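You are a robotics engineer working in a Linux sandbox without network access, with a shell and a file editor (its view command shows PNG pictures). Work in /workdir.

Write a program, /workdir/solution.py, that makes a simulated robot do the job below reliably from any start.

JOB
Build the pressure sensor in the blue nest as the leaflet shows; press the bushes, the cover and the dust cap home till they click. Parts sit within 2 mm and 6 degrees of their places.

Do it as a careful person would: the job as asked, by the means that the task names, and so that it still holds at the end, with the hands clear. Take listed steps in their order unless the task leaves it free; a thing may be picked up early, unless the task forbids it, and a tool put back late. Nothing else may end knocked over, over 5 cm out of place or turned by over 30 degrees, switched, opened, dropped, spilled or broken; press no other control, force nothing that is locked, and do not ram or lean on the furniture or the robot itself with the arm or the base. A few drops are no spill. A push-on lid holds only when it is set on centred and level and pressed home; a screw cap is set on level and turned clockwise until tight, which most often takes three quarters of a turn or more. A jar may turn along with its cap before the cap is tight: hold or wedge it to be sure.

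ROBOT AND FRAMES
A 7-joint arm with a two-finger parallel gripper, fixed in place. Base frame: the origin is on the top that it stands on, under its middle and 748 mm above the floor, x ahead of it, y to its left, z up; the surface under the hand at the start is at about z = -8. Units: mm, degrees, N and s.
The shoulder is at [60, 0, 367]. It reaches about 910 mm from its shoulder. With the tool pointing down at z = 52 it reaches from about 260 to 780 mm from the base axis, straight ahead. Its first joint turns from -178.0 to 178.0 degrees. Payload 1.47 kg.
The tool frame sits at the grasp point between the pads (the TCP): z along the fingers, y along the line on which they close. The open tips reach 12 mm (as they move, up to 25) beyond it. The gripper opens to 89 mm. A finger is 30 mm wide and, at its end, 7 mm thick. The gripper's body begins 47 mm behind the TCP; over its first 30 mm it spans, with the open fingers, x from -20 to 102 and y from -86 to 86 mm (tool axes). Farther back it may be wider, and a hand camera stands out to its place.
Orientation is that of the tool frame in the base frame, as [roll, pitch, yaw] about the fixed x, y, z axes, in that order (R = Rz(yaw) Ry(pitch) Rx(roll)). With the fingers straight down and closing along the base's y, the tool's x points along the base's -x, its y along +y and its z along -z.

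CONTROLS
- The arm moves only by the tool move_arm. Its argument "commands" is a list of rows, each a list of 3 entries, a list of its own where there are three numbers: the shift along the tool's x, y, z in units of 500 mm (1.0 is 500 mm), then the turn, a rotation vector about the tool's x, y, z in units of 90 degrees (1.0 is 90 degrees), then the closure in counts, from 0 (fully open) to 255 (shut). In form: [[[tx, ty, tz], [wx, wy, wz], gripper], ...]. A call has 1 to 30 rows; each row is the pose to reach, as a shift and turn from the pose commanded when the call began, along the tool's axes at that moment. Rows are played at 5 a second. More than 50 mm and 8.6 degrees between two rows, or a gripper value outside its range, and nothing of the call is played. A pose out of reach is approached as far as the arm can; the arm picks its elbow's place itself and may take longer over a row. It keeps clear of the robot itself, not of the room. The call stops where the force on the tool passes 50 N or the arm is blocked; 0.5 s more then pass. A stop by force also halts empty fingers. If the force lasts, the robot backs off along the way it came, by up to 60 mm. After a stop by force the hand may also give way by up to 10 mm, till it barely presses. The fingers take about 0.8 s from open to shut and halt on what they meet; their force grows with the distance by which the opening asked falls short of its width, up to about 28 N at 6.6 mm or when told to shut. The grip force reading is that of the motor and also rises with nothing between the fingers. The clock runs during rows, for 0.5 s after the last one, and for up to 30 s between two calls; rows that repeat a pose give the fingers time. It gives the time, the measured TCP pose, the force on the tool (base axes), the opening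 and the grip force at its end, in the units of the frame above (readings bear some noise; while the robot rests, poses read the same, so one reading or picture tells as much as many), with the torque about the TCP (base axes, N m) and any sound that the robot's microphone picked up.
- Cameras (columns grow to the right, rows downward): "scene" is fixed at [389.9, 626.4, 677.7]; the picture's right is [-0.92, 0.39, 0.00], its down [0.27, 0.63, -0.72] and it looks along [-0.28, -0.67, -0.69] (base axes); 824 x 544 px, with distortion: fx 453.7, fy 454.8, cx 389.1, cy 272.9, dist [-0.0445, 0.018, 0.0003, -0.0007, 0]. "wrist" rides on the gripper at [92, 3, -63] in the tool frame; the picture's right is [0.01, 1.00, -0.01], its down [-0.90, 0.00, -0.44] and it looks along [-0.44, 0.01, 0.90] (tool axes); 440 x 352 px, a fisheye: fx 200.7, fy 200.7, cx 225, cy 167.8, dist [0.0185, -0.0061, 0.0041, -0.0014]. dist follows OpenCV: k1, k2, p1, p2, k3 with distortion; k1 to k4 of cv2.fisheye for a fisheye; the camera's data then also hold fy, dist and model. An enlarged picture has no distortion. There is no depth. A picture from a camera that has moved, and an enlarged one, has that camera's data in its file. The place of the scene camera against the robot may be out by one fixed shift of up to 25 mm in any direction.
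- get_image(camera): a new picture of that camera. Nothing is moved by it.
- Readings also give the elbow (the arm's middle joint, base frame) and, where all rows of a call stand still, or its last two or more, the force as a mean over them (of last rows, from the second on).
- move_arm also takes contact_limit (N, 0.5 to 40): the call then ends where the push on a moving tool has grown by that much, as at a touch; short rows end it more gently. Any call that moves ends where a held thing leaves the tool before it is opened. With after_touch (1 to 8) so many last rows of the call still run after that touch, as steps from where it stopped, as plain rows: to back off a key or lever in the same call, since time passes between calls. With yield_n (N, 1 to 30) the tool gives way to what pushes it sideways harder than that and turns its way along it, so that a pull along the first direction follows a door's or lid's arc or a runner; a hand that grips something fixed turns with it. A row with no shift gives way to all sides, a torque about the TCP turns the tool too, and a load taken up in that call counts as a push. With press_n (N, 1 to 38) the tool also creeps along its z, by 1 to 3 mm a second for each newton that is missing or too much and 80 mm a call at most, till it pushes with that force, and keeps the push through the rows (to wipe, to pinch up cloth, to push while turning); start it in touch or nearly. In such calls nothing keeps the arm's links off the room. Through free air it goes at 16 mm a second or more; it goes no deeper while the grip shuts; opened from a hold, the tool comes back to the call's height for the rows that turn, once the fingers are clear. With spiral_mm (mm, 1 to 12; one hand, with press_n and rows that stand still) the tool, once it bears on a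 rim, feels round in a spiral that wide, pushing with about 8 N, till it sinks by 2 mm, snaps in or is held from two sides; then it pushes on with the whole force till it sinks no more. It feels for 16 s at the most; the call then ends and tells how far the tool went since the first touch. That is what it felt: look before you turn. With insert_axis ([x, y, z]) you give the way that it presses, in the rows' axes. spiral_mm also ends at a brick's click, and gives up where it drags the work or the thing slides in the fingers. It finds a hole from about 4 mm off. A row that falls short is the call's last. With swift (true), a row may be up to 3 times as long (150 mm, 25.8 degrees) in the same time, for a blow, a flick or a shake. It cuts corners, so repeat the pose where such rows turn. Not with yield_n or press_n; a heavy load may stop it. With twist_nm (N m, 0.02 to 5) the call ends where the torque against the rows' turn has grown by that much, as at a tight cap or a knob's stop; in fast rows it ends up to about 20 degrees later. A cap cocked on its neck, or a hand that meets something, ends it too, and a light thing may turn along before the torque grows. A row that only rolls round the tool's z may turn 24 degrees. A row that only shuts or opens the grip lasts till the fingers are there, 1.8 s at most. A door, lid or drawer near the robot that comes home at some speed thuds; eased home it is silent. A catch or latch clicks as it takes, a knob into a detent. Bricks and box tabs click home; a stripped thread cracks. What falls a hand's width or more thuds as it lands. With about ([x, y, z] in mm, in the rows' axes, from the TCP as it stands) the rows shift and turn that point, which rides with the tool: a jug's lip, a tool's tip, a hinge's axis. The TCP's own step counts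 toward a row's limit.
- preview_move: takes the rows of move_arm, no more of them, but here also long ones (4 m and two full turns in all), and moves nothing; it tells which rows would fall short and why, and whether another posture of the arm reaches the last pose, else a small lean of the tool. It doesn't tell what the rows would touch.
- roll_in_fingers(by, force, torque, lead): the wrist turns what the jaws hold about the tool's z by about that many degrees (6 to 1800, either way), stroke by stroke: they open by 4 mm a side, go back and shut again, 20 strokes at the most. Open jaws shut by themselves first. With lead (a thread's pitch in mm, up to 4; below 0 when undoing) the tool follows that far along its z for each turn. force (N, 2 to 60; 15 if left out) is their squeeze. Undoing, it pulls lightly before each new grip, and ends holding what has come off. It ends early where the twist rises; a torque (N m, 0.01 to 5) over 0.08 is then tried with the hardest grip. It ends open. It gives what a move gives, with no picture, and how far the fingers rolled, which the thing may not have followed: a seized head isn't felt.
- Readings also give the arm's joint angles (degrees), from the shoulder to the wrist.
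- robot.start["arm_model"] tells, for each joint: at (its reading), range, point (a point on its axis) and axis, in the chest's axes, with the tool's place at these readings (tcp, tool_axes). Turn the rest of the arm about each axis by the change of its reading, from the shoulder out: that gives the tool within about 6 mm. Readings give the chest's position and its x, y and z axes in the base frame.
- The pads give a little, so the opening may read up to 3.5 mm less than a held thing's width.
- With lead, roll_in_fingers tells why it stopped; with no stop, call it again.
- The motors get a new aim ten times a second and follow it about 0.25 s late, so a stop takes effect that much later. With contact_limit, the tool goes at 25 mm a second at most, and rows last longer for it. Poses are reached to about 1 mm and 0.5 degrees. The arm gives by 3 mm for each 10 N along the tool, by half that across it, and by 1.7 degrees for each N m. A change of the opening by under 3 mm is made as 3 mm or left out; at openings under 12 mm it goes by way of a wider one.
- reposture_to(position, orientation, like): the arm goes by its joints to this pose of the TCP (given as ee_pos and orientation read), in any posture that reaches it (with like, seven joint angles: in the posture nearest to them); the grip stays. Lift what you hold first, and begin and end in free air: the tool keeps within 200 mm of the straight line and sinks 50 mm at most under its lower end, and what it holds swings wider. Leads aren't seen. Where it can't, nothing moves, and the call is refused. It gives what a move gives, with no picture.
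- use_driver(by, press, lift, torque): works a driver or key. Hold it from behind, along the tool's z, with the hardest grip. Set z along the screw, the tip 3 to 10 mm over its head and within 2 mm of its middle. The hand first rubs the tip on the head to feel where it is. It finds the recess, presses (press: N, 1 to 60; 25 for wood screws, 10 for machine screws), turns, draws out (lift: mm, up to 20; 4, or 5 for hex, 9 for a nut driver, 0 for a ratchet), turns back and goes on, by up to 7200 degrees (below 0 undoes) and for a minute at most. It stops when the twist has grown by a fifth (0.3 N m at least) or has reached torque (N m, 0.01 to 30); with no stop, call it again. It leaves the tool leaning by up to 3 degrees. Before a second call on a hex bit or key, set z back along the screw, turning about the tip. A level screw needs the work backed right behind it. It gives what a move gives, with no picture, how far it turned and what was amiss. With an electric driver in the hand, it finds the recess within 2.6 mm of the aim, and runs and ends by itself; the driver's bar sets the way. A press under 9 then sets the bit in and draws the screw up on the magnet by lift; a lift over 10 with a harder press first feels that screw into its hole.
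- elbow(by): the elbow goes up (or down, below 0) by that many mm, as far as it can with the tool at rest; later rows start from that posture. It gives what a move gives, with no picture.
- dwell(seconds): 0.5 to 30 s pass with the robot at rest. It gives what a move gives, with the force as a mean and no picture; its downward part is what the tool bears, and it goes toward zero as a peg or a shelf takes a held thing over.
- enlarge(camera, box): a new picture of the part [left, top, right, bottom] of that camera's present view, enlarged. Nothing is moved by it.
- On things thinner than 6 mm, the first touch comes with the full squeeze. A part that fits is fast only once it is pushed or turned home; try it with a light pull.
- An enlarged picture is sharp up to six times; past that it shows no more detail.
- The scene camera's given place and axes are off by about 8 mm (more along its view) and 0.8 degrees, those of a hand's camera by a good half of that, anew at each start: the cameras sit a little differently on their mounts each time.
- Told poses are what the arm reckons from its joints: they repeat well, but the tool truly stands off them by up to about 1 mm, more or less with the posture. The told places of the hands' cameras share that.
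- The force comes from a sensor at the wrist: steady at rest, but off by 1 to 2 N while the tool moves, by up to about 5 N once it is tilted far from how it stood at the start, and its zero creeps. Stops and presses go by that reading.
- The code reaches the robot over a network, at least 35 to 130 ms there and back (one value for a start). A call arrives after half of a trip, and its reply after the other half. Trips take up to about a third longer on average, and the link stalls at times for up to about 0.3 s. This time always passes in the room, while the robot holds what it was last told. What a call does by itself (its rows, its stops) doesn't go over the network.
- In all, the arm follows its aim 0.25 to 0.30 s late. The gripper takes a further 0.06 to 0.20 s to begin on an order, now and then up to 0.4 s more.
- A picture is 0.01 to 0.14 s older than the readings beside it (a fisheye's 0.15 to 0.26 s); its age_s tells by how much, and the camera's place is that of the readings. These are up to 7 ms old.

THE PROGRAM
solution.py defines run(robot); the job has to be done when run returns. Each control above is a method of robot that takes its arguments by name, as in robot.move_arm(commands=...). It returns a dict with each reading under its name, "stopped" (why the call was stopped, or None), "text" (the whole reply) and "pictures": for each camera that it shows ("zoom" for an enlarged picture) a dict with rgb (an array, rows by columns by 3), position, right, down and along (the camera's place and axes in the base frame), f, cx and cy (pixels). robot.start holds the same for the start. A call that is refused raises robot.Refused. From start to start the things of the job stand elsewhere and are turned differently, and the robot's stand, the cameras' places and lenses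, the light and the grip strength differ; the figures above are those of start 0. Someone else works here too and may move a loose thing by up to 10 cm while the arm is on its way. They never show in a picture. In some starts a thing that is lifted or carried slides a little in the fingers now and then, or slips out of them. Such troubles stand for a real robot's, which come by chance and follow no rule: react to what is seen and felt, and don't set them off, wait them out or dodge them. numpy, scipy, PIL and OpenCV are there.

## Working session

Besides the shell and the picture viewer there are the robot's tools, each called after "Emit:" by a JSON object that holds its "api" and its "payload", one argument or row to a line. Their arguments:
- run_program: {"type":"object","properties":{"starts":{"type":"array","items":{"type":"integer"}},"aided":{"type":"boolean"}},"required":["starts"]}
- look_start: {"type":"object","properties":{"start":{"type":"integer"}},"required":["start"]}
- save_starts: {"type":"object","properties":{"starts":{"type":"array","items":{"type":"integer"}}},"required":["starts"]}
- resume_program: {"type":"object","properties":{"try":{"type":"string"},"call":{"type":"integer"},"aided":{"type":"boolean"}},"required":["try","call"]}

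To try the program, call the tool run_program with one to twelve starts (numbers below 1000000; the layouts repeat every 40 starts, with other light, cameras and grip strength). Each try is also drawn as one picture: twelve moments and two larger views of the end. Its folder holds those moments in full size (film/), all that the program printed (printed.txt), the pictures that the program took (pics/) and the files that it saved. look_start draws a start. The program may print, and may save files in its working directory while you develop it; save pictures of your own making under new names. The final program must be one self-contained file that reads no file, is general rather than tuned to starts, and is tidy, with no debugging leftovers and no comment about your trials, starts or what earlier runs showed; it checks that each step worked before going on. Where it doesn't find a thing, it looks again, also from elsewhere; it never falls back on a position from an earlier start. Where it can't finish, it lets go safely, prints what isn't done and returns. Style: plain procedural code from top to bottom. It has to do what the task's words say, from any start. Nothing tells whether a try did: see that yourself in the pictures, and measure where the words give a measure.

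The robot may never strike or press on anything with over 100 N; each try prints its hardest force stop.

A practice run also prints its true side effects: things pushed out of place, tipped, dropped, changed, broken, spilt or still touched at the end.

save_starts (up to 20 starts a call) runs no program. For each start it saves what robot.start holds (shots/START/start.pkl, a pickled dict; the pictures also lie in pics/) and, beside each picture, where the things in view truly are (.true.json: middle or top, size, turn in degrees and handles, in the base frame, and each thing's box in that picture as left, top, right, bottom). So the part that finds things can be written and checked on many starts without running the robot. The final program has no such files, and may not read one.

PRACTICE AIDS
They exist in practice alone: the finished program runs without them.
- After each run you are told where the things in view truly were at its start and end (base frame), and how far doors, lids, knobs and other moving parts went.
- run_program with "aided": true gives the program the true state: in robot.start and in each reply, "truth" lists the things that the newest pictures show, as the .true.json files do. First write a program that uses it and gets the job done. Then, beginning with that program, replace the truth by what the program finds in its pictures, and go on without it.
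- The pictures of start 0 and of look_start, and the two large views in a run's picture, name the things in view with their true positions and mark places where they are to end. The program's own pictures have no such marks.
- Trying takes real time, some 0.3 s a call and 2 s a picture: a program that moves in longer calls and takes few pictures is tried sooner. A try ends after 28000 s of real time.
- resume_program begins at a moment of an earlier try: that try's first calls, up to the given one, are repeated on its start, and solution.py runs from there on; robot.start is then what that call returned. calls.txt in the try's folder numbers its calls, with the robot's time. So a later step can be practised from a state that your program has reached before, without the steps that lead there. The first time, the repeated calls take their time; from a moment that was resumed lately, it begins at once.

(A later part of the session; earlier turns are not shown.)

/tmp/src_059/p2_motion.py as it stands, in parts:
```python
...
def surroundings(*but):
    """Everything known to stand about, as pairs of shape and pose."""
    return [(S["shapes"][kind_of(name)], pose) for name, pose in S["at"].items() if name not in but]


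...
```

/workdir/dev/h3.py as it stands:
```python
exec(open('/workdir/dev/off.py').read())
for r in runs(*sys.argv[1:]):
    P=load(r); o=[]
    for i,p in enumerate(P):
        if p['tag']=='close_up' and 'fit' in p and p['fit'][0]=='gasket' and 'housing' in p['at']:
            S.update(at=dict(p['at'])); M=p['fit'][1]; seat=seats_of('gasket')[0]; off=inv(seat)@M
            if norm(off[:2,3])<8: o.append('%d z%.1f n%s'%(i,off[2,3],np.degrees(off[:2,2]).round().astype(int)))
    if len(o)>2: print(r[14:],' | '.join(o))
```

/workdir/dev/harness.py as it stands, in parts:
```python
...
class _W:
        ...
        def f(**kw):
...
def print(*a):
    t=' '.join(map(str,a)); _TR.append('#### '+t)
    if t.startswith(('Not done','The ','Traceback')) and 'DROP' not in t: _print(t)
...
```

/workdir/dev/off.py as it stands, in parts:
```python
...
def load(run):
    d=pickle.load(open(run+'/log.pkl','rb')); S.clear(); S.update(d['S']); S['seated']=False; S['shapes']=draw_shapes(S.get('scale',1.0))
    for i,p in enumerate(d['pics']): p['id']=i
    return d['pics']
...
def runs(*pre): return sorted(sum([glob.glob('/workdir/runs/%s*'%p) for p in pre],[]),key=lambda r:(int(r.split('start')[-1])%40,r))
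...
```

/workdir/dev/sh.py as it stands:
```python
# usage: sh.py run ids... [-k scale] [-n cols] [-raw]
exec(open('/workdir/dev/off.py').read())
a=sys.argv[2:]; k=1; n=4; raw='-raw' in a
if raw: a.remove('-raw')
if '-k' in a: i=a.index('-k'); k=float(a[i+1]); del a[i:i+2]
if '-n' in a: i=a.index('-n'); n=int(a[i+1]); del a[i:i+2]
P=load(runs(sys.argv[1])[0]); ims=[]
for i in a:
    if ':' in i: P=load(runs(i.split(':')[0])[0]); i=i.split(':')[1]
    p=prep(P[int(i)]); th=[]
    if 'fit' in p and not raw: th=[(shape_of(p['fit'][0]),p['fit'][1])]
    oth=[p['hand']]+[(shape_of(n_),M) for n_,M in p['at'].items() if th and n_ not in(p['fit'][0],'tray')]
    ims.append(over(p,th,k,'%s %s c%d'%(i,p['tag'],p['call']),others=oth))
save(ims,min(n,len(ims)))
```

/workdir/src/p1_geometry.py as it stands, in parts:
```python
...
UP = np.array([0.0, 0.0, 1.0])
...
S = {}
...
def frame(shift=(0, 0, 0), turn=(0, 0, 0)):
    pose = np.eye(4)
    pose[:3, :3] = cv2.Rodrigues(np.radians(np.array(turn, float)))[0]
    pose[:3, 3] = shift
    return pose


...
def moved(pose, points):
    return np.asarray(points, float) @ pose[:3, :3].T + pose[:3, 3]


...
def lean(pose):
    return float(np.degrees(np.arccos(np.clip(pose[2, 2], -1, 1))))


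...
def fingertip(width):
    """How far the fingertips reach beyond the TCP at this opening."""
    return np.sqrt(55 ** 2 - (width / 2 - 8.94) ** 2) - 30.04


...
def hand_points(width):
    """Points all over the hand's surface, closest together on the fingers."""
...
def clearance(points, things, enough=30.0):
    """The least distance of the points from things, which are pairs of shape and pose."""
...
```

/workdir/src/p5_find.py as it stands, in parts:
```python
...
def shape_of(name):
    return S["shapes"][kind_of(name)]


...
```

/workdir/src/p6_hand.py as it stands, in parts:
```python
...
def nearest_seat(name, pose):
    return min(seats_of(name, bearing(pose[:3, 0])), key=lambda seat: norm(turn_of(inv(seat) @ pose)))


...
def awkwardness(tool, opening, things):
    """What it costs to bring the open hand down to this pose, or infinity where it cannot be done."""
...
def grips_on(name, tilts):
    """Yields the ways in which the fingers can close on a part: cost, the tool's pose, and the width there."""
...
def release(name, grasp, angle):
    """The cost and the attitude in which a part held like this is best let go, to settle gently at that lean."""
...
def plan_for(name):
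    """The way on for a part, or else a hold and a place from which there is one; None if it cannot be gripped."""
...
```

```bash
cd /workdir && awk '/== STEP gasket/{p=1} /== STEP block/{if(p)exit} p' runs/062_start283/trace.txt | awk '$1+0>=318 && $1+0<=352 || /####/' | sed -n '10,85p' | sed 's/ j\[[^]]*\]//' | cut -c1-170
```

```text
#### gasket misfit [10.2  9.7 10.2] t 476.9
####   see [72] 0.81 lean 9.6 
####   at grip [0.4, 0.0, 0.4] -0.5 slant 11
####   grip 3.8 4.0 [-0.  -0.4 -0.2]
####   held 73 [ 0.13 -0.09  0.36  0.39 -0.75 -0.1 ] 0.78
####   held 74 [-0.34 -0.07  0.17 -0.32 -0.34 -0.04] 0.86
####   seat 75 [-0.8   0.73 -0.48] -0.43 0.76
####   down (0, 0) [  3.82   0.41 -10.29] [ 0. -0. -0.] [0.2, 0.1, 0.5]
####   see [76] 0.89 lean 2.3 
####   seat 77 [-0.79  0.14  0.13] -0.43 0.76
#### gasket misfit [0.3 7.9 2.4] t 520.6
319 525.9 mov [325.3, 240.6, 133.3] [179.9, 15.0, 42.7] F[-0.2, -0.1, 0.0] w48.8 g0.0   
320 527.7 rep [334.1, 259.0, 79.5] [-179.9, 0.2, 89.7] F[0.1, 0.1, 0.3] w48.8 g0.2   
321 529.5 mov [333.9, 259.3, 61.7] [-179.9, 0.2, 89.5] F[-0.1, 0.1, 0.2] w48.8 g0.1 {'contact_limit': 4}  
####   seat 78 [-1.3  -0.32 -0.17] -0.47 0.81
323 532.1 mov [334.1, 258.2, 62.0] [-179.9, 0.2, 89.5] F[0.1, 0.3, 0.1] w48.8 g0.0   
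324 533.9 mov [334.5, 258.2, 58.1] [179.9, 0.0, 89.4] F[-0.2, -0.2, 0.8] w48.8 g0.1 {'contact_limit': 3} stopped in row 6: the force on the tool changed by as much as was
325 535.1 mov [333.8, 257.8, 58.1] [179.9, -0.1, 89.4] F[0.1, 1.9, 2.3] w49.2 g0.5   
####   press 8.04 [-0.4 -0.7] [0.1, 1.9, 2.3] False 49.2
326 536.4 mov [333.7, 257.6, 57.8] [179.8, -0.1, 89.4] F[1.0, 0.5, 4.9] w49.2 g0.4   
####   press 7.74 [-0.6 -0.8] [1.0, 0.5, 4.9] False 49.2
327 537.6 mov [333.7, 257.5, 57.7] [179.9, -0.3, 89.4] F[-0.3, 1.7, 6.9] w49.2 g1.5   
####   press 7.64 [-0.7 -0.8] [-0.3, 1.7, 6.9] False 49.2
328 539.7 mov [333.7, 255.8, 54.2] [179.8, -0.3, 89.2] F[0.9, 0.0, 1.2] w53.1 g10.2   
####   press 4.14 [-2.4 -0.8] [0.9, 0.0, 1.2] False 53.1
329 541.0 mov [332.7, 256.8, 54.8] [179.9, -0.2, 89.4] F[-1.4, -2.1, 5.7] w48.5 g1.6   
####   press 4.74 [-1.4 -1.8] [-1.4, -2.1, 5.7] False 48.5
330 542.2 mov [332.7, 256.7, 54.7] [179.8, -0.3, 89.4] F[-1.0, -1.3, 5.7] w48.5 g1.4   
####   press 4.64 [-1.5 -1.8] [-1.0, -1.3, 5.7] False 48.5
331 543.9 mov [332.7, 256.8, 52.6] [179.8, -0.2, 89.4] F[0.5, 0.2, 0.9] w48.5 g1.6  stopped in row 3: the held thing left the tool; the commanded pose is now the measured
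####    ! 331 [332.7, 256.8, 52.6] stopped in row 3: the held thing left the tool; the commanded pose is now the measured one None
####   press 2.54 [-1.4 -1.8] [0.5, 0.2, 0.9] False 48.5
332 545.1 mov [332.9, 256.8, 52.6] [179.9, -0.2, 89.4] F[-2.0, -0.2, 3.7] w48.5 g1.4   
####   press 2.54 [-1.4 -1.6] [-2.0, -0.2, 3.7] False 48.5
333 546.4 mov [332.9, 256.8, 52.3] [179.9, -0.2, 89.3] F[-1.3, -1.0, 4.9] w48.5 g1.9   
####   press 2.24 [-1.4 -1.6] [-1.3, -1.0, 4.9] False 48.5
334 547.6 mov [332.9, 256.8, 50.6] [179.8, -0.2, 89.3] F[-0.8, -0.6, 4.6] w48.5 g0.8   
####   press 0.54 [-1.4 -1.6] [-0.8, -0.6, 4.6] False 48.5
335 548.9 mov [332.9, 256.8, 50.3] [179.8, -0.2, 89.3] F[-1.1, -1.1, 4.6] w48.5 g1.2   
####   press 0.24 [-1.4 -1.6] [-1.1, -1.1, 4.6] False 48.5
336 550.1 mov [333.3, 256.9, 49.9] [179.8, -0.2, 89.3] F[-1.4, -1.1, 6.5] w48.8 g2.1   
####   press -0.16 [-1.3 -1.2] [-1.4, -1.1, 6.5] False 48.8
337 551.4 mov [333.2, 256.9, 49.8] [179.6, -0.2, 89.3] F[-0.8, -1.5, 6.9] w48.8 g2.2   
####   press -0.26 [-1.3 -1.3] [-0.8, -1.5, 6.9] False 48.8
338 552.6 mov [333.4, 256.9, 49.5] [179.6, -0.2, 89.3] F[-0.7, -1.7, 9.2] w49.2 g2.7   
####   press -0.56 [-1.3 -1.1] [-0.7, -1.7, 9.2] False 49.2
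339 553.9 mov [333.6, 256.7, 49.2] [179.6, -0.3, 89.3] F[-1.0, -1.1, 11.4] w49.5 g4.4   
####   press -0.86 [-1.5 -0.9] [-1.0, -1.1, 11.4] False 49.5
340 555.2 mov [333.7, 256.7, 49.0] [179.5, -0.3, 89.3] F[-1.3, -1.3, 13.4] w50.2 g5.0   
####   press -1.06 [-1.5 -0.8] [-1.3, -1.3, 13.4] False 50.2
341 556.4 mov [333.7, 256.7, 49.0] [179.5, -0.3, 89.3] F[-0.9, -1.4, 13.3] w50.2 g4.4   
####   press -1.06 [-1.5 -0.8] [-0.9, -1.4, 13.3] False 50.2
342 557.7 mov [333.9, 256.8, 48.4] [179.3, -0.3, 89.2] F[-1.0, -1.9, 15.6] w50.5 g7.0   
####   press -1.66 [-1.4 -0.6] [-1.0, -1.9, 15.6] False 50.5
343 559.5 mov [333.1, 256.8, 49.7] [179.3, -0.3, 89.3] F[-2.6, -0.3, 3.5] w48.5 g0.9   
344 560.6 mov [333.6, 256.7, 50.1] [179.3, -0.3, 89.3] F[-0.7, 0.1, 0.0] w47.9 g0.4  stopped in row 2: the held thing left the tool; the commanded pose is now the measure
####    ! 344 [333.6, 256.7, 50.1] stopped in row 2: the held thing left the tool; the commanded pose is now the measured one None
####   ease 0.04 [-1.5 -0.9] [-0.7, 0.1, 0.0] 47.9
345 561.8 mov [333.6, 256.7, 50.0] [179.3, -0.3, 89.3] F[0.0, 0.0, 0.1] w53.1 g0.1   
346 563.3 mov [333.6, 256.9, 61.8] [179.3, -0.3, 89.3] F[-0.1, 0.4, -0.3] w53.1 g0.1   
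347 564.5 mov [334.0, 257.6, 81.9] [179.8, -0.3, 89.3] F[0.3, 0.2, 0.1] w53.1 g0.1   
348 566.3 rep [325.6, 240.7, 133.5] [179.9, 15.0, 42.7] F[0.1, 0.1, 0.0] w53.1 g0.0   
349 567.1 mov [325.6, 240.7, 133.3] [179.9, 15.0, 42.8] F[0.1, 0.0, -0.1] w53.1 g0.1   
####    rec 79 gasket [(1, 0.44, 353), (12, 0.52, 496), (29, 0.42, 99), (60, 0.26, -91)]
####   see [79] 0.83 lean 11.9 
####   seat 80 [ 0.71  0.16 -0.22] -0.3 0.76
#### gasket misfit [ 1.3  5.2 11.9] t 567.1
352 594.1 mov [325.5, 240.7, 133.3] [179.9, 15.0, 42.8] F[-0.2, 0.1, -0.1] w73.3 g0.1   
####   seat 81 [-0.52 -0.7  -0.15] -0.27 0.85
####   square 53.5 70.0 0.0 [0.4, 0.0, -0.1]
####   square 53.5 65.3 0.1 [0.1, 0.1, 0.2]
####   square 53.5 62.0 0.1 [0.1, 0.0, 0.0]
####   square 53.5 57.1 0.0 [0.0, -0.1, -0.1]
####   square 53.5 54.1 0.6 [0.6, -0.1, 0.9]
####   square 53.5 61.1 0.1 [-0.1, 0.4, -0.1]
####   seat 82 [-0.   -0.27 -0.19] -0.26 0.85
```

```bash
cd /workdir && python3 dev/sh.py 062_start284 76 87 90 92 95 109 -n 3
```

```text
(no output)
```

View /workdir/view/s.png

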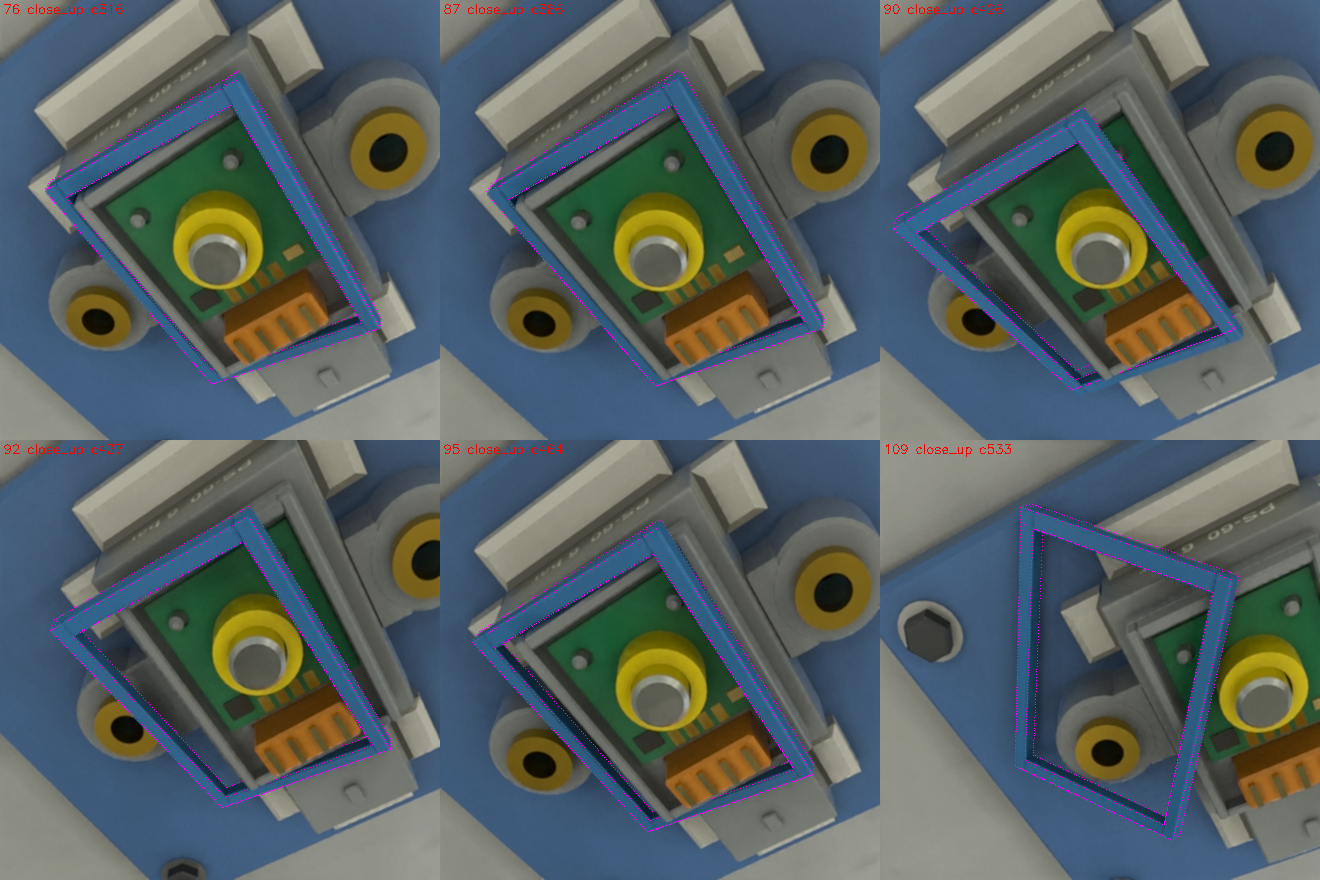

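```bash
cd /workdir && sed -i 's/if len(o)>2:/if len(o)>0:/' dev/h3.py && python3 dev/h3.py 059 062 2>&1 | tail -30; cat dev/off.py
```

```text
062_start280 74 z9.2 n[ 0 -2] | 77 z6.3 n[ 2 -6] | 81 z-0.0 n[0 0]
062_start281 74 z6.8 n[ 0 -4] | 77 z3.9 n[0 0] | 80 z-0.2 n[0 0]
059_start242 87 z5.4 n[0 7] | 91 z5.2 n[0 7] | 94 z2.0 n[-4  0] | 97 z0.4 n[0 0]
062_start283 76 z8.0 n[ 0 -2] | 79 z5.2 n[12  0] | 83 z5.5 n[12  0] | 91 z8.3 n[-3 -2] | 94 z5.1 n[ 1 -1] | 98 z5.0 n[ 1 -1] | 101 z0.4 n[0 0]
062_start284 76 z5.4 n[-12   0] | 81 z5.8 n[-12   0] | 83 z5.7 n[-11   0] | 87 z5.4 n[-11   0] | 95 z5.1 n[-13   0] | 97 z5.5 n[-12   0]
059_start247 85 z5.6 n[-1 -4] | 88 z0.4 n[0 0]
062_start289 74 z5.5 n[ 0 -5] | 77 z6.0 n[-5  1] | 81 z-1.3 n[0 0]
059_start251 77 z6.1 n[ 0 -4] | 80 z-0.0 n[0 0] | 84 z3.2 n[3 0] | 87 z8.0 n[6 1] | 91 z0.3 n[0 0]
062_start293 76 z7.2 n[ 0 -2] | 79 z3.6 n[ 7 -1] | 82 z0.4 n[0 0]
059_start255 76 z6.8 n[0 3] | 79 z0.2 n[0 0]
059_start257 74 z4.6 n[-10   1] | 78 z4.5 n[-10   1] | 81 z0.2 n[0 0]
062_start297 83 z7.6 n[ 2 -3] | 86 z0.4 n[0 0]
059_start260 91 z6.9 n[ 0 -5] | 94 z0.4 n[0 0]
062_start301 79 z6.5 n[-2 -5] | 82 z0.4 n[0 0] | 86 z2.0 n[-1  1] | 89 z0.4 n[0 0]
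062_start303 90 z5.5 n[ 0 -5] | 93 z0.4 n[0 0]
059_start265 74 z5.2 n[-1 -5] | 77 z0.3 n[2 1]
059_start266 97 z6.2 n[1 5] | 100 z0.4 n[0 0]
062_start308 78 z7.2 n[-1 -2] | 81 z0.9 n[-1  0]
059_start272 77 z6.5 n[ 1 -3] | 80 z0.4 n[0 0]
062_start313 76 z5.3 n[ 0 -5] | 79 z0.1 n[0 0]
059_start274 76 z7.6 n[ 0 -1] | 79 z0.1 n[0 0]
059_start275 91 z7.6 n[ 2 -1] | 94 z0.0 n[0 0]
059_start276 83 z7.0 n[-5  0] | 86 z0.2 n[0 0]
062_start318 76 z7.0 n[ 0 -2] | 79 z0.4 n[0 0]
import glob,pickle,sys,time
exec(''.join(open(f).read() for f in sorted(glob.glob('/workdir/src/p*.py'))))
np.set_printoptions(suppress=True,precision=2,linewidth=200)
def load(run):
    d=pickle.load(open(run+'/log.pkl','rb')); S.clear(); S.update(d['S']); S['seated']=False; S['shapes']=draw_shapes(S.get('scale',1.0))
    for i,p in enumerate(d['pics']): p['id']=i
    return d['pics']
def prep(p):
    p['hand']=(hand_shape(p['width']),p['tool']); p['smooth']=cv2.GaussianBlur((p["rgb"].astype(np.float32)/255)**1.4,(0,0),0.8); p["tint"]=(p["smooth"]+0.004)/(p["smooth"].sum(2,keepdims=True)+0.012)**0.75; return p
def over(p,things,k=1,text='',gam=.8,others=None):
    im=cv2.resize((255*(p['rgb']/255)**gam).astype(np.uint8),None,fx=k,fy=k,interpolation=cv2.INTER_CUBIC if k>=1 else cv2.INTER_AREA)
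    for n,(f,M) in enumerate(things):
        _,u,_=outline(p,f,M,[t for j,t in enumerate(things) if j!=n] if others is None else others,3/k)
        u=((u+.5)*k-.5).round().astype(int); im[u[:,1],u[:,0]]=(255,0,255)
    cv2.putText(im,text,(3,13),0,.42,(255,0,0),1); return im
def save(ims,n,name='s'):
    h=max(i.shape[0] for i in ims); w=max(i.shape[1] for i in ims)
    ims=[np.pad(i,((0,h-i.shape[0]),(0,w-i.shape[1]),(0,0))) for i in ims]
    while len(ims)%n: ims.append(ims[0]*0)
    cv2.imwrite(f'/workdir/view/{name}.png',np.vstack([np.hstack(ims[i:i+n]) for i in range(0,len(ims),n)])[...,::-1])
def runs(*pre): return sorted(sum([glob.glob('/workdir/runs/%s*'%p) for p in pre],[]),key=lambda r:(int(r.split('start')[-1])%40,r))
NM={'open housing':'housing','flanged bush':'bush','contact block':'block','circuit board':'board','gel ring':'ring','cover gasket':'gasket','stem cover':'cover','stem seal':'seal','dust cap':'cap'}
def true_pose(t):
    M=frame(t['centre'][:2]+[t['foot_top_z'][0]],(0,0,t['yaw']))
    return M@frame((0,13*S['scale'],0)) if t['name']=='open housing' else M
```

```bash
cd /workdir && cat src/p5*
```

```text
# ---------------------------------------------------------------- finding the parts

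def shape_of(name):
    return S["shapes"][kind_of(name)]


def middle_of(name):
    return moved(S["at"][name], shape_of(name)["middle"])


def corners_of(name):
    return moved(S["at"][name], shape_of(name)["corners"])


def level_at(point):
    """The height of the bench, the tray or the nest under a point."""
    for name, half, top in (("tray", (125, 70), 8), ("nest", (80, 64), 0)):
        if name in S["at"] and (abs(moved(inv(S["at"][name]), point)[:2]) < np.multiply(half, S["scale"])).all():
            return S["at"][name][2, 3] + top * S["scale"]
    return S["table"]


def surface_behind(point, eye, *but):
    """Where the line of sight through a point meets the bench or what stands on it."""
    heights = S["table"] + np.arange(90, -0.1, -0.5)
    points = eye + np.outer((heights - eye[2]) / (point[2] - eye[2]), point - eye)
    behind = hidden(points, eye, surroundings("robot", "leaflet", *but))
    return points[behind.argmax() if behind.any() else -1]


def resting(kind, attitude, point, level):
    """The pose of a part in that attitude which rests on the level with its middle over the point."""
    form, turn = S["shapes"][kind], frame(turn=turn_of(attitude))
    x, y, _ = point - moved(turn, form["middle"])
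    return frame((x, y, level - moved(turn, form["corners"])[:, 2].min())) @ turn


def grown(mask, size):
    return cv2.dilate(mask.astype(np.uint8), np.ones((size, size), np.uint8)) > 0


def blots_in(picture, middle, half):
    """Coloured and dark patches that may be parts, each as a place and the kinds that it may be."""
    colours, places, inside = top_view(picture, np.r_[middle[:2], S["table"] + 12], half, 2.0)
    eye = eye_of(picture)[:3, 3]

    def behind(things):
        mask = hidden(places[::2, ::2].reshape(-1, 3), eye, things).reshape(inside[::2, ::2].shape)
        mask = cv2.resize(mask.astype(np.uint8), inside.shape[::-1], interpolation=cv2.INTER_NEAREST)
        return grown(mask, 9)

    inside &= ~behind([picture["hand"]] + [(shape_of(name), S["at"][name]) for name in ("robot", "leaflet")])
    if inside.sum() < 500:
        return []
    nest = behind([(shape_of("nest"), raised(S["at"]["nest"], 8))])
    colours = cv2.GaussianBlur(colours / np.median(colours[inside & ~nest], 0), (0, 0), 0.7)
    hue, saturation, value = cv2.split(cv2.cvtColor(colours, cv2.COLOR_RGB2HSV))
    blots = []
    for centre, least, join in ((128, 0.25, 4), (218, 0.33, 6), (28, 0.33, 2)):
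        mask = inside & (saturation > least) & (abs(wrapped(hue - centre)) < 48) & ~(nest & (centre == 218))
        count, labels = cv2.connectedComponents(grown(mask, join).astype(np.uint8))
        for blot in (mask & (labels == label) for label in range(1, count)):
            if 18 < blot.sum() < 1200:
                tint = centre + np.median(wrapped(hue[blot] - centre))
                kinds = [kind for kind in HUES if abs(tint - HUES[kind]) < (20 if centre < 90 else 45)]
                points = places[blot]
                ends = np.array_split(points[points[:, points.std(0).argmax()].argsort()], 2)
                pair = centre < 90 and np.ptp(points, axis=0).max() > 36
                blots += [(part.mean(0), kinds) for part in (ends if pair else [points])]
    plain = inside & ~nest & ~grown(saturation > 0.33, 3)
    light = np.log(np.minimum(value, 1.15) + 0.03)
    dark = cv2.morphologyEx(light * plain, cv2.MORPH_BLACKHAT, np.ones((51, 51), np.uint8))
    rough = cv2.morphologyEx(light, cv2.MORPH_GRADIENT, np.ones((3, 3), np.uint8))
    dark, rough = (cv2.GaussianBlur(np.minimum(layer, 0.5) * plain, (0, 0), 13) for layer in (dark, rough))
    peaks = (dark == cv2.dilate(dark, np.ones((25, 25), np.uint8))) & (dark > 0.14) & (rough > 0.075)
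    return blots + [(place, ["housing", "cover"]) for place in places[peaks]]


def recognise(picture, kind, place, reach):
    """The likeness, or 0 if it is not there, and the pose of a part near the place: upright, tumbled or propped up."""
    form, eye = S["shapes"][kind], eye_of(picture)[:3, 3]
    others = [(shape_of(name), S["at"][name]) for name in ["nest"] + S["done"]]
    level = surface_behind(place, eye, *[name for name in STEPS if kind_of(name) == kind])[2]
    if kind in STANDS and "tray" not in S["at"]:
        level = S["table"] + STANDS[kind][2] * S["scale"]
    point = eye + (place - eye) * np.clip((level + form["middle"][2] - eye[2]) / (place[2] - eye[2]), 0.7, 1.4)

    def fit(angle):
        period = PERIODS[kind] or 1
        sides, yaws = (range(0, period, 90), range(0, 360, 6)) if angle % 180 else ([0], range(0, period, 6))
        guesses = [resting(kind, spin(yaw) @ frame(turn=moved(spin(side), (angle, 0, 0))), point, level)
                   for side in sides for yaw in yaws]
        return match(picture, form, guesses, reach, (3, 3, 5, 4, 4, 4) if angle else (3, 3, 5, 0.3, 0.3, 4), others)[1]

    handled = S["done"] or S["tried"]
    fits = [fit(angle) for angle in (0,) + (LEANS[kind] if handled or kind in HUES else ())]
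    if handled and max(likeness(picture, form, pose, others) for pose in fits) < 0.75:
        fits += [fit(angle) for angle in (15, 35, 60)]
    pose = max(fits, key=lambda pose: evidence(picture, form, pose, others) * (1.15 if lean(pose) < 3 else 1))
    print("   rec", picture["id"], kind, [(round(lean(f)), round(likeness(picture, form, f), 2), round(evidence(picture, form, f))) for f in fits])  # DEV
    share = likeness(picture, form, pose, others)
    enough = 0.71 if lean(pose) > 5 else 0.6
    return share * (share > enough and in_view(picture, kind, pose, others)), pose


def in_view(picture, kind, pose, others):
    """Whether a part at this pose is on top of the bench, shows enough, and has its colour in the picture."""
    form = S["shapes"][kind]
    if moved(pose, form["corners"])[:, 2].min() < S["table"] - 8:
        return False
    _, pixels, normals = outline(picture, form, pose, [picture["hand"]] + others)
    if len(pixels) <= 0.3 * len(outline(picture, form, pose, [picture["hand"]])[1]):
        return False
    inward = pixels_of(picture, moved(pose, form["middle"])) - pixels
    steps, ways = ((-3, 3), normals) if kind in HUES else ((0.15, 0.4, 0.65), inward)
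    probes = pixels + np.multiply.outer(steps, ways)
    hue, saturation, value = cv2.split(cv2.cvtColor(sampled(picture["smooth"], probes), cv2.COLOR_RGB2HSV))
    if kind in HUES:
        vivid = saturation > (0.52 if HUES[kind] < 90 else 0.35)
        return (vivid & (abs(wrapped(hue - HUES[kind])) < 45)).any(0).mean() > 0.3
    grey = (saturation < 0.55) & (value < (0.26 if kind == "cover" else 1))
    return (grey | (value < 0.1)).mean() > 0.85


def examine(place, kinds, reach):
    """Whether a close picture of a place shows a part of one of these kinds; it is noted if it was missing."""
    picture = snap(place, reach + 0.5 * max(shape_of(kind)["size"] for kind in kinds))
    fits = [recognise(picture, kind, place, reach) + (kind,) for kind in kinds]
    share, pose, kind = max(fits, key=lambda fit: fit[0])
    names = [name for name in STEPS if kind_of(name) == kind]
    missing = [name for name in names if name not in S["at"]]
    if missing and share and all(norm((S["at"][name] - pose)[:2, 3]) > 12 for name in names if name in S["at"]):
        S["at"][missing[0]] = pose
        report(missing[0], [picture], share)  # DEV
    return share > 0


def search(point, turned=0):
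    """Looks over the bench round a point and notes the parts that were not known there."""
    point = polar(np.clip(radius_of(point), 260, 720), np.clip(bearing(point - SHOULDER), -100, 105), S["table"])
    if not stand_over(point, 400, turned):
        return
    picture = snap(point, 230)
    eye = eye_of(picture)[:3, 3]
    for place, kinds in blots_in(picture, point, 320):
        names = [name for name in STEPS if kind_of(name) in kinds]
        known = [name for name in names if name in S["at"]]
        gaps = [norm(np.cross(middle_of(name) - eye, place - eye)) / norm(place - eye) - 0.5 * shape_of(name)["size"]
                for name in known]
        if known != names and min(gaps, default=99) > 3:
            # Shadows can draw a dark patch well off its part.
            for reach in (35, 70) if "housing" in kinds else (20,):
                if examine(place, kinds, reach):
                    break


def search_anew(point):
    """Forgets the parts on the bench round a point, since they may have been moved, and looks for them again."""
    for name in STEPS:
        if name in S["at"] and norm(middle_of(name) - point) < 120 < norm(middle_of(name) - middle_of("nest")):
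            del S["at"][name]
    search(point)


def find_tray():
    """Finds the kitting tray from the soft parts that it holds."""
    guesses = []
    for a, b in itertools.combinations([name for name in STANDS if name in S["at"]], 2):
        turn = spin(bearing(middle_of(b) - middle_of(a)) - bearing(np.subtract(STANDS[b], STANDS[a])))
        x, y, _ = middle_of(a) - moved(turn, STANDS[a]) * S["scale"]
        guesses.append(frame((x, y, S["table"])) @ turn)
    for tilt in (0, 25):
        if guesses and "tray" not in S["at"] and stand_over(guesses[0][:3, 3], 280, 0, tilt):
            share, pose = match(snap(guesses[0][:3, 3], 150), shape_of("tray"), guesses, 5, (3, 3, 0.2, 0.1, 0.1, 3))
            print("TRAY", round(share, 2))  # DEV
            if share > 0.4:
                S["at"]["tray"] = pose


def search_bench(names, turned=0):
    """Goes over the bench, patch by patch, till these parts are found."""
    patches = ((300, -110), (300, 110), (0, 110), (0, -110), (-280, 40), (-280, -150), (460, 0), (150, 0), (-150, 0),
               (-430, 100), (150, -240), (150, 220), (-150, 220), (460, 220), (460, -220))
    for x, y in patches:
        if any(name not in S["at"] for name in names):
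            search(moved(S["at"]["nest"], (x, y, 0)), turned)
    return all(name in S["at"] for name in names)


def neighbours(*names):
    """What may hide some of these parts."""
    return surroundings(*names, "robot", "leaflet", "tray")


def close_up(name, margin=4):
    return snap(middle_of(name), 0.6 * shape_of(name)["size"] + margin)


def levelled(pose):
    return frame(pose[:3, 3], (0, 0, bearing(pose[:3, 0])))


def slid_to(picture, pose, height):
    """A pose moved along the line of sight to that height."""
    ray = pose[:3, 3] - eye_of(picture)[:3, 3]
    return frame(ray * (height - pose[2, 3]) / ray[2]) @ pose


def fit_upright(picture, form, pose, level, others):
    """Fits an upright part that rests on a known level; its size in the picture has a say in its height."""
    pose = best_fit(picture, form, slid_to(picture, levelled(pose), level), (1, 1, 1, 0.01, 0.01, 1), others)
    pose = slid_to(picture, pose, level + np.clip((pose[2, 3] - level) / 2, -0.35, 0.35))
    return refine(picture, form, pose, (1, 1, 0.001, 0.01, 0.01, 1), others, (4, 3, 2))


def in_nest(pose):
    return bool(norm((pose[:3, 3] - middle_of("nest"))[:2]) < 60)


def second_thoughts(picture, kind, pose, others):
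    """A pose that fits clearly better than this poor fit, if there is one: nearer, farther, or in another attitude."""
    form = S["shapes"][kind]
    fits = []
    for tilt in [(0, 0, 0)] + [*circle(0, 0, 11, 0)[::8], *circle(0, 0, 23, 0)[::4]] * in_nest(pose):
        depths = [slid_to(picture, pose @ frame(turn=tilt), pose[2, 3] + rise) for rise in range(-15, 16, 3)]
        fits.append(best_fit(picture, form, match(picture, form, depths, 4, FREE, others)[1], FREE, others))
    found, tumbled = recognise(picture, kind, moved(pose, form["middle"]), 14)
    best = max(fits + [tumbled] * bool(found), key=lambda fit: evidence(picture, form, fit, others))
    return best if evidence(picture, form, best, others) > 1.15 * evidence(picture, form, pose, others) else pose


def sight(name):
    """Fits a part's pose to a close picture of it.  True if it is there."""
    kind, form, others = kind_of(name), shape_of(name), neighbours(name)
    entry = STEPS[name][2] * in_nest(S["at"][name])
    picture = close_up(name, 6 + 0.3 * entry)
    guesses = [raised(S["at"][name], height) for height in np.arange(0, entry + 2, 3)]
    pose = best_fit(picture, form, match(picture, form, guesses, 8, FREE, others)[1], FREE, others)
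    if likeness(picture, form, pose, others) < (0.8 if kind in HUES else 0.6) or lean(pose) > 25:
        pose = second_thoughts(picture, kind, pose, others)
    turns = [UP * angle for angle in range(90, PERIODS[kind], 90)] + [(180, 0, 0)] * (lean(pose) > 25)
    turned = [best_fit(picture, form, pose @ frame(form["middle"], turn) @ frame(-form["middle"]), FREE, others)
              for turn in turns]
    pose = max([pose] + turned, key=lambda fit: evidence(picture, form, fit, others))
    share = likeness(picture, form, pose, others)
    level = min(level_at(pose[:3, 3]), S["table"] + 15 * S["scale"], key=lambda z: abs(z - pose[2, 3]))
    if S["seated"] and in_nest(pose):
        # Fewer of its edges show once it is home, so that pose needs less evidence.
        seat = nearest_seat(name, pose)
        home = fit_upright(picture, form, seat, seat[2, 3], others)
        if evidence(picture, form, home, others) > 0.75 * evidence(picture, form, pose, others):
            pose = home
    elif lean(pose) < 7 and abs(pose[2, 3] - level) < 5 and not in_nest(pose):
        upright = fit_upright(picture, form, pose, level, others)
        if likeness(picture, form, upright, others) > share - 0.12:
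            pose = upright
    if not PERIODS[kind]:
        pose = pose @ spin(-turn_of(inv(S["at"][name]) @ pose)[2])
    there = share > 0.5 and in_view(picture, kind, pose, others)
    if there:
        S["at"][name] = pose
    report(name, [picture], share)  # DEV
    return there


def locate(name):
    """Finds a part: where it was last seen, else round that spot, else on the nest or anywhere on the bench."""
    for turned in (0, 30, -60, 90, 0):
        places = [seats_of(name)[0][:3, 3]] + list(moved(S["at"]["nest"], rectangle(-50, 50, -40, 40, 5)))
        if name in S["at"]:
            places.insert(0, middle_of(name))
            if any(stand_over(places[0], 170, *view) and sight(name) for view in ((turned, -15), (turned + 50, 5))):
                return True
            del S["at"][name]
            search_anew(places[0])
        for place in places:
            if name not in S["at"] and stand_over(place, 300, turned):
                examine(place, [kind_of(name)], 48)
        search_bench([name], turned)
    return False
```

```bash
cd /workdir && cat > dev/h5.py <<'E'
import glob,sys,re
for r in sorted(sum([glob.glob('/workdir/runs/%s*'%p) for p in sys.argv[2:]],[])):
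    on=False; o=[]; cur=[]
    for l in open(r+'/trace.txt'):
        if '== STEP' in l: on=('STEP '+sys.argv[1]) in l
        if not on or not l.startswith('####'): continue
        n=[float(x) for x in re.findall(r'-?\d+\.?\d*',l)]
        if ' press ' in l: cur.append(n)
        elif ' ease ' in l:
            idx=sorted(set(list(range(0,len(cur),3))+[len(cur)-1]))
            o.append('   P '+' '.join('%.1f(%.1f|%.0f|%.1f)'%(cur[i][0],cur[i][2],cur[i][5],cur[i][6]) for i in idx))
        elif 'misfit' in l: o.append(' M%s'%n[:3])
    print(r[14:],end=''); print(''.join(('\n'+x if x.startswith('   P') else x) for x in o))
E
python3 dev/h5.py gasket 062
```

```text
062_start280 M[361.3, -13.8, 5.3] M[0.4, 8.9, 1.6]
   P 7.5(-0.2|2|48.8) 7.1(-0.5|7|49.6) 4.5(-0.8|10|49.6) 1.2(-1.2|10|49.6) -0.8(-1.1|13|50.0) -0.9(-1.0|15|50.3) M[2.6, 6.1, 6.4] M[0.7, 0.0, 0.0]
062_start281 M[340.6, -13.9, 11.5] M[0.4, 6.8, 3.5]
   P 7.4(0.4|2|48.8) 6.5(0.3|5|49.2) 3.7(-0.7|9|48.0) 3.5(0.3|15|47.5) 3.1(0.1|22|48.8) 2.4(0.5|26|51.1) 1.9(-0.0|33|52.4) 1.3(0.0|40|54.0) M[0.8, 3.9, 0.2]
   P 7.4(0.4|2|48.8) 6.5(0.3|5|49.2) 3.7(-0.7|9|48.0) 3.5(0.3|15|47.5) 3.1(0.1|22|48.8) 2.4(0.5|26|51.1) 1.9(-0.0|33|52.4) 1.3(0.0|40|54.0) 3.1(0.1|6|48.8) 2.8(0.0|11|49.2) 0.7(0.0|13|49.6) -0.8(0.3|15|49.9) M[0.8, -0.2, 0.0]
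062_start283 M[333.1, -13.7, 18.7] M[10.2, 9.7, 10.2] M[0.3, 7.9, 2.4]
   P 8.0(-0.7|2|49.2) 4.1(-0.8|1|53.1) 2.5(-1.8|1|48.5) 0.5(-1.6|5|48.5) -0.3(-1.3|7|48.8) -1.1(-0.8|13|50.2) -1.7(-0.6|16|50.5) M[1.3, 5.2, 11.9] M[1.7, 5.5, 11.7]
   P 8.0(-0.7|2|49.2) 4.1(-0.8|1|53.1) 2.5(-1.8|1|48.5) 0.5(-1.6|5|48.5) -0.3(-1.3|7|48.8) -1.1(-0.8|13|50.2) 9.1(0.1|3|48.5) 8.6(-0.2|7|48.8) 7.0(-1.8|12|50.2) -0.7(-0.4|0|47.5) -3.5(-0.2|0|47.5) -4.3(-0.1|5|47.9) -4.7(-0.1|12|48.5) -4.8(-0.0|14|48.8) M[11.9, 6.5, 8.9] M[0.4, 8.4, 3.4]
   P 8.0(-0.7|2|49.2) 4.1(-0.8|1|53.1) 2.5(-1.8|1|48.5) 0.5(-1.6|5|48.5) -0.3(-1.3|7|48.8) -1.1(-0.8|13|50.2) 9.1(0.1|3|48.5) 8.6(-0.2|7|48.8) 7.0(-1.8|12|50.2) -0.7(-0.4|0|47.5) -3.5(-0.2|0|47.5) -4.3(-0.1|5|47.9) -4.7(-0.1|12|48.5) 7.2(0.1|5|49.2) 5.4(0.5|8|49.2) 5.0(0.5|15|50.2) 2.9(0.3|18|50.2) 2.4(0.4|24|51.2) 1.9(0.5|31|52.5) 1.5(0.6|38|52.8) 1.3(0.8|40|53.1) M[1.1, 5.0, 1.1] M[1.0, 5.0, 1.2]
   P 8.0(-0.7|2|49.2) 4.1(-0.8|1|53.1) 2.5(-1.8|1|48.5) 0.5(-1.6|5|48.5) -0.3(-1.3|7|48.8) -1.1(-0.8|13|50.2) 9.1(0.1|3|48.5) 8.6(-0.2|7|48.8) 7.0(-1.8|12|50.2) -0.7(-0.4|0|47.5) -3.5(-0.2|0|47.5) -4.3(-0.1|5|47.9) -4.7(-0.1|12|48.5) 7.2(0.1|5|49.2) 5.4(0.5|8|49.2) 5.0(0.5|15|50.2) 2.9(0.3|18|50.2) 2.4(0.4|24|51.2) 1.9(0.5|31|52.5) 1.5(0.6|38|52.8) 2.8(1.6|6|49.2) 2.7(2.1|11|48.5) 1.9(0.6|16|48.8) 0.7(0.7|16|48.8) M[0.6, 0.4, 0.2]
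062_start284 M[399.2, -13.0, 7.8] M[90.0, -18.9, 12.3] M[1.5, 5.1, 11.7] M[9.4, 16.8, 10.1] M[1.2, 5.4, 11.5] M[1.1, 5.3, 11.5]
   P 9.2(-0.6|3|46.2) 8.7(-0.3|7|47.4) 7.4(1.5|11|48.1) 5.3(3.5|12|48.8) 5.4(2.9|4|46.6) 5.7(1.8|8|47.7) 4.2(2.7|13|48.5) 1.4(1.8|13|50.0) 0.7(2.0|20|50.7) M[10.2, 3.8, 12.2] M[8.7, 8.1, 13.2] M[5.1, 4.9, 12.7] M[147.9, -28.6, 18.1] M[34.6, -0.4, 46.2] M[34.9, -0.6, 46.1] M[35.0, -0.7, 46.1] M[35.2, -0.9, 46.0] M[35.0, -0.6, 46.1] M[34.9, -0.6, 46.1] M[34.8, -0.6, 46.1] M[35.1, -1.0, 46.1] M[35.0, -1.0, 46.1] M[35.1, -0.8, 46.0] M[35.0, -0.6, 46.1] M[35.0, -0.9, 46.0] M[35.1, -0.7, 46.1] M[35.4, -0.7, 46.0] M[34.8, -0.7, 46.0] M[35.1, -0.7, 46.0] M[35.0, -0.9, 46.0] M[35.2, -0.8, 46.1] M[34.9, -0.7, 46.0] M[35.0, -0.8, 46.0]
062_start289 M[389.7, -12.2, 0.9] M[0.6, 5.5, 5.1]
   P 6.3(-0.4|3|42.0) 4.2(-1.2|5|42.0) 2.6(-1.2|9|42.4) -0.2(-0.6|10|42.4) -0.7(-0.7|14|42.8) M[2.3, 5.9, 5.2] M[0.4, -1.4, 0.1]
062_start293 M[282.1, -12.4, 30.8] M[0.3, 7.3, 2.1]
   P 6.9(-0.0|2|42.7) 5.5(-0.1|4|43.2) 3.6(-0.1|8|43.2) 2.6(0.1|11|43.7) -0.5(0.0|3|43.2) -0.9(0.0|8|43.7) -1.1(0.3|13|44.4) -1.4(0.5|15|45.1) M[0.4, 3.5, 6.8]
   P 6.9(-0.0|2|42.7) 5.5(-0.1|4|43.2) 3.6(-0.1|8|43.2) 2.6(0.1|11|43.7) -0.5(0.0|3|43.2) -0.9(0.0|8|43.7) -1.1(0.3|13|44.4) 3.0(-0.4|2|43.7) 1.4(-1.2|4|43.7) -0.4(-0.7|6|42.7) -0.9(-0.6|14|43.7) -1.0(-0.8|16|43.9) M[0.4, 0.4, 0.5]
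062_start297 M[297.3, -12.6, 2.9] M[225.6, -19.2, 2.9] M[0.4, 7.7, 3.3]
   P 6.8(-0.5|2|44.0) 6.1(-0.6|7|44.0) 4.3(-0.6|9|44.5) 1.8(-0.7|9|44.5) -0.3(-0.6|12|44.8) -0.4(-0.5|15|45.2) M[0.4, 0.6, 0.6]
062_start301 M[344.9, -14.1, 7.9] M[0.4, 6.4, 5.5]
   P 7.2(-1.3|2|49.2) 6.2(-1.2|5|49.2) 3.8(-2.0|8|48.0) 2.9(-1.2|12|48.3) 1.6(-1.0|15|48.9) 0.8(-0.8|15|48.9) M[1.6, 0.4, 0.5] M[0.7, 2.1, 1.2]
   P 7.2(-1.3|2|49.2) 6.2(-1.2|5|49.2) 3.8(-2.0|8|48.0) 2.9(-1.2|12|48.3) 1.6(-1.0|15|48.9) 1.4(-0.3|4|48.9) 0.8(-0.4|8|49.2) 0.3(-0.4|13|49.5) -0.1(-0.1|15|50.1) M[0.5, 0.5, 0.3]
062_start303 M[356.4, -12.4, 18.6] M[164.0, -20.2, 75.9] M[0.3, 5.6, 5.0]
   P 6.5(0.4|3|42.9) 4.5(1.1|5|43.2) 3.5(1.2|8|43.6) 3.0(1.3|13|43.9) 2.6(1.1|20|44.9) -1.1(1.1|16|44.6) M[1.6, 0.4, 0.2]
062_start308 M[297.1, -13.7, 12.6] M[0.1, 7.2, 1.8]
   P 6.9(-0.6|2|46.1) 6.1(-0.8|7|46.4) 4.6(-0.8|11|46.7) 1.6(-1.0|12|46.7) -0.8(-0.5|14|47.3) -0.8(-0.6|15|47.3) M[0.6, 1.0, 1.9]
062_start313 M[327.2, -13.3, 35.4] M[0.6, 5.4, 4.6]
   P 7.2(-0.2|2|46.1) 4.2(-1.3|3|46.1) 3.3(-1.3|6|46.4) 0.1(-1.6|7|46.4) -0.3(-1.3|14|47.2) -0.4(-1.6|16|47.2) M[0.1, 0.4, 0.3]
062_start318 M[334.5, -12.6, 5.7] M[0.4, 6.7, 2.2]
   P 6.7(-0.3|3|44.2) 5.7(-0.6|7|44.5) 5.1(-0.5|12|44.8) 1.9(-0.5|12|44.8) -0.9(-0.5|13|44.8) -1.0(-0.4|15|45.1) M[0.3, 0.2, 0.2]
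```

```bash
cd /workdir && cat > dev/h6.py <<'E'
exec(open('/workdir/dev/off.py').read())
for a in sys.argv[1:]:
    r,i=a.split(':'); P=load(runs(r)[0]); p=P[int(i)]; name,M=p['fit']
    S.update(at=dict(p['at']),tried=[],held=None); S['at'][name]=M
    seat=nearest_seat(name,M); off=inv(seat)@M; print(a,name,off[:3,3],np.degrees(np.arcsin(off[:2,2])),'axes z',M[2,:3])
    t=time.time(); gs=list(grips_on(name,range(-180,180,10)))
    from collections import Counter
    c=Counter(); things,others=surroundings(),surroundings(name)
    for cost,tool,w in gs:
        spot=tuple((inv(M)@tool@frame((0,0,fingertip(w))))[:2,3].round(-1).astype(int))
        if release(name,inv(tool)@M,0)[0]==np.inf: c[spot,'release']+=1; continue
        cl=moved(tool,hand_points(w+2))
        if clearance(cl,[(shape_of(name),M)])<=0: c[spot,'self']+=1; continue
        if clearance(cl+UP,others,1)<=0: c[spot,'others']+=1; continue
        c[spot,'awk' if awkwardness(tool,12.5,things)==np.inf else 'OK']+=1
    print({k:sum(v for kk,v in c.items() if kk[1]==k) for k in ('release','self','others','awk','OK')}, sorted({tuple(map(int,k[0])) for k in c}))
    pl=plan_for(name); print('  plan',pl and (round(pl[0][0],1),inv(pl[0][1])[:3,3],round(180-lean(M@inv(pl[0][1]))),pl[1] is None),round(time.time()-t))
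E
python3 dev/h6.py 062_start284:109 062_start284:76 062_start284:90 062_start284:92 062_start284:95 062_start283:79 062_start280:77 062_start289:77
```

```text
062_start284:109 gasket [ 31.22 -15.58  -0.63] [ 24.94 -19.59] axes z [-0.54  0.05  0.84]
{'release': 18, 'self': 142, 'others': 244, 'awk': 32, 'OK': 0} [(-10, -30), (-10, 30), (0, -30), (0, 30), (10, -30), (10, 30)]
  plan None 4
062_start284:76 gasket [ 1.13 -0.31  5.35] [11.64 -0.07] axes z [-0.2  -0.    0.98]
{'release': 0, 'self': 584, 'others': 1474, 'awk': 116, 'OK': 6} [(-20, -30), (-20, -20), (-20, -10), (-20, 0), (-20, 10), (-20, 20), (-20, 30), (-10, -30), (-10, 30), (0, -30), (0, 30), (10, -30), (10, 30), (20, -30), (20, -20), (20, -10), (20, 0), (20, 10), (20, 20), (20, 30)]
  plan (np.float64(18.6), array([-23.86, -26.17,  27.2 ]), 41, False) 14
062_start284:90 gasket [-10.18  -0.8    3.76] [-8.91 -8.26] axes z [0.16 0.14 0.98]
{'release': 0, 'self': 616, 'others': 1512, 'awk': 52, 'OK': 0} [(-20, -30), (-20, -20), (-20, -10), (-20, 0), (-20, 10), (-20, 20), (-20, 30), (-10, -30), (-10, 30), (0, -30), (0, 30), (10, -30), (10, 30), (20, -30), (20, -20), (20, -10), (20, 0), (20, 10), (20, 20), (20, 30)]
  plan None 13
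062_start284:92 gasket [-8.74 -0.12  8.07] [-11.42  -6.34] axes z [0.2  0.11 0.97]
{'release': 0, 'self': 624, 'others': 1249, 'awk': 211, 'OK': 96} [(-20, -30), (-20, -20), (-20, -10), (-20, 0), (-20, 10), (-20, 20), (-20, 30), (-10, -30), (-10, 30), (0, -30), (0, 30), (10, -30), (10, 30), (20, -30), (20, -20), (20, -10), (20, 0), (20, 10), (20, 20), (20, 30)]
  plan (np.float64(5.9), array([ 3.25, 31.06, 24.69]), 10, True) 9
062_start284:95 gasket [-4.63  0.5   5.07] [-12.67  -0.04] axes z [ 0.22 -0.    0.98]
{'release': 0, 'self': 584, 'others': 1542, 'awk': 50, 'OK': 4} [(-20, -30), (-20, -20), (-20, -10), (-20, 0), (-20, 10), (-20, 20), (-20, 30), (-10, -30), (-10, 30), (0, -30), (0, 30), (10, -30), (10, 30), (20, -30), (20, -20), (20, -10), (20, 0), (20, 10), (20, 20), (20, 30)]
  plan (np.float64(16.0), array([23.86, 21.29, 27.63]), 32, False) 13
062_start283:79 gasket [1.96 0.34 5.22] [11.89 -0.  ] axes z [-0.21 -0.    0.98]
{'release': 0, 'self': 576, 'others': 1510, 'awk': 72, 'OK': 22} [(-20, -30), (-20, -20), (-20, -10), (-20, 0), (-20, 10), (-20, 20), (-20, 30), (-10, -30), (-10, 30), (0, -30), (0, 30), (10, -30), (10, 30), (20, -30), (20, -20), (20, -10), (20, 0), (20, 10), (20, 20), (20, 30)]
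  plan (np.float64(16.1), array([-24.69,  22.98,  28.28]), 32, False) 14
062_start280:77 gasket [0.21 1.37 6.35] [ 1.64 -6.1 ] axes z [-0.03  0.11  0.99]
{'release': 0, 'self': 644, 'others': 1622, 'awk': 15, 'OK': 43} [(-30, -30), (-30, -20), (-30, -10), (-30, 0), (-30, 10), (-30, 20), (-30, 30), (-30, 40), (-10, -30), (-10, 30), (0, -30), (0, 30), (10, -30), (10, 30), (30, -30), (30, -20), (30, -10), (30, 0), (30, 10), (30, 20), (30, 30), (30, 40)]
  plan (np.float64(8.6), array([-2.6 , 32.57, 28.41]), 23, True) 8
062_start289:77 gasket [ 1.07 -0.6   6.01] [-4.98  0.95] axes z [ 0.09 -0.02  1.  ]
{'release': 0, 'self': 708, 'others': 1508, 'awk': 0, 'OK': 0} [(-20, -30), (-20, -20), (-20, -10), (-20, 0), (-20, 10), (-20, 20), (-20, 30), (-10, -30), (-10, 30), (0, -30), (0, 30), (10, -30), (10, 30), (20, -30), (20, -20), (20, -10), (20, 0), (20, 10), (20, 20), (20, 30)]
  plan None 12
```

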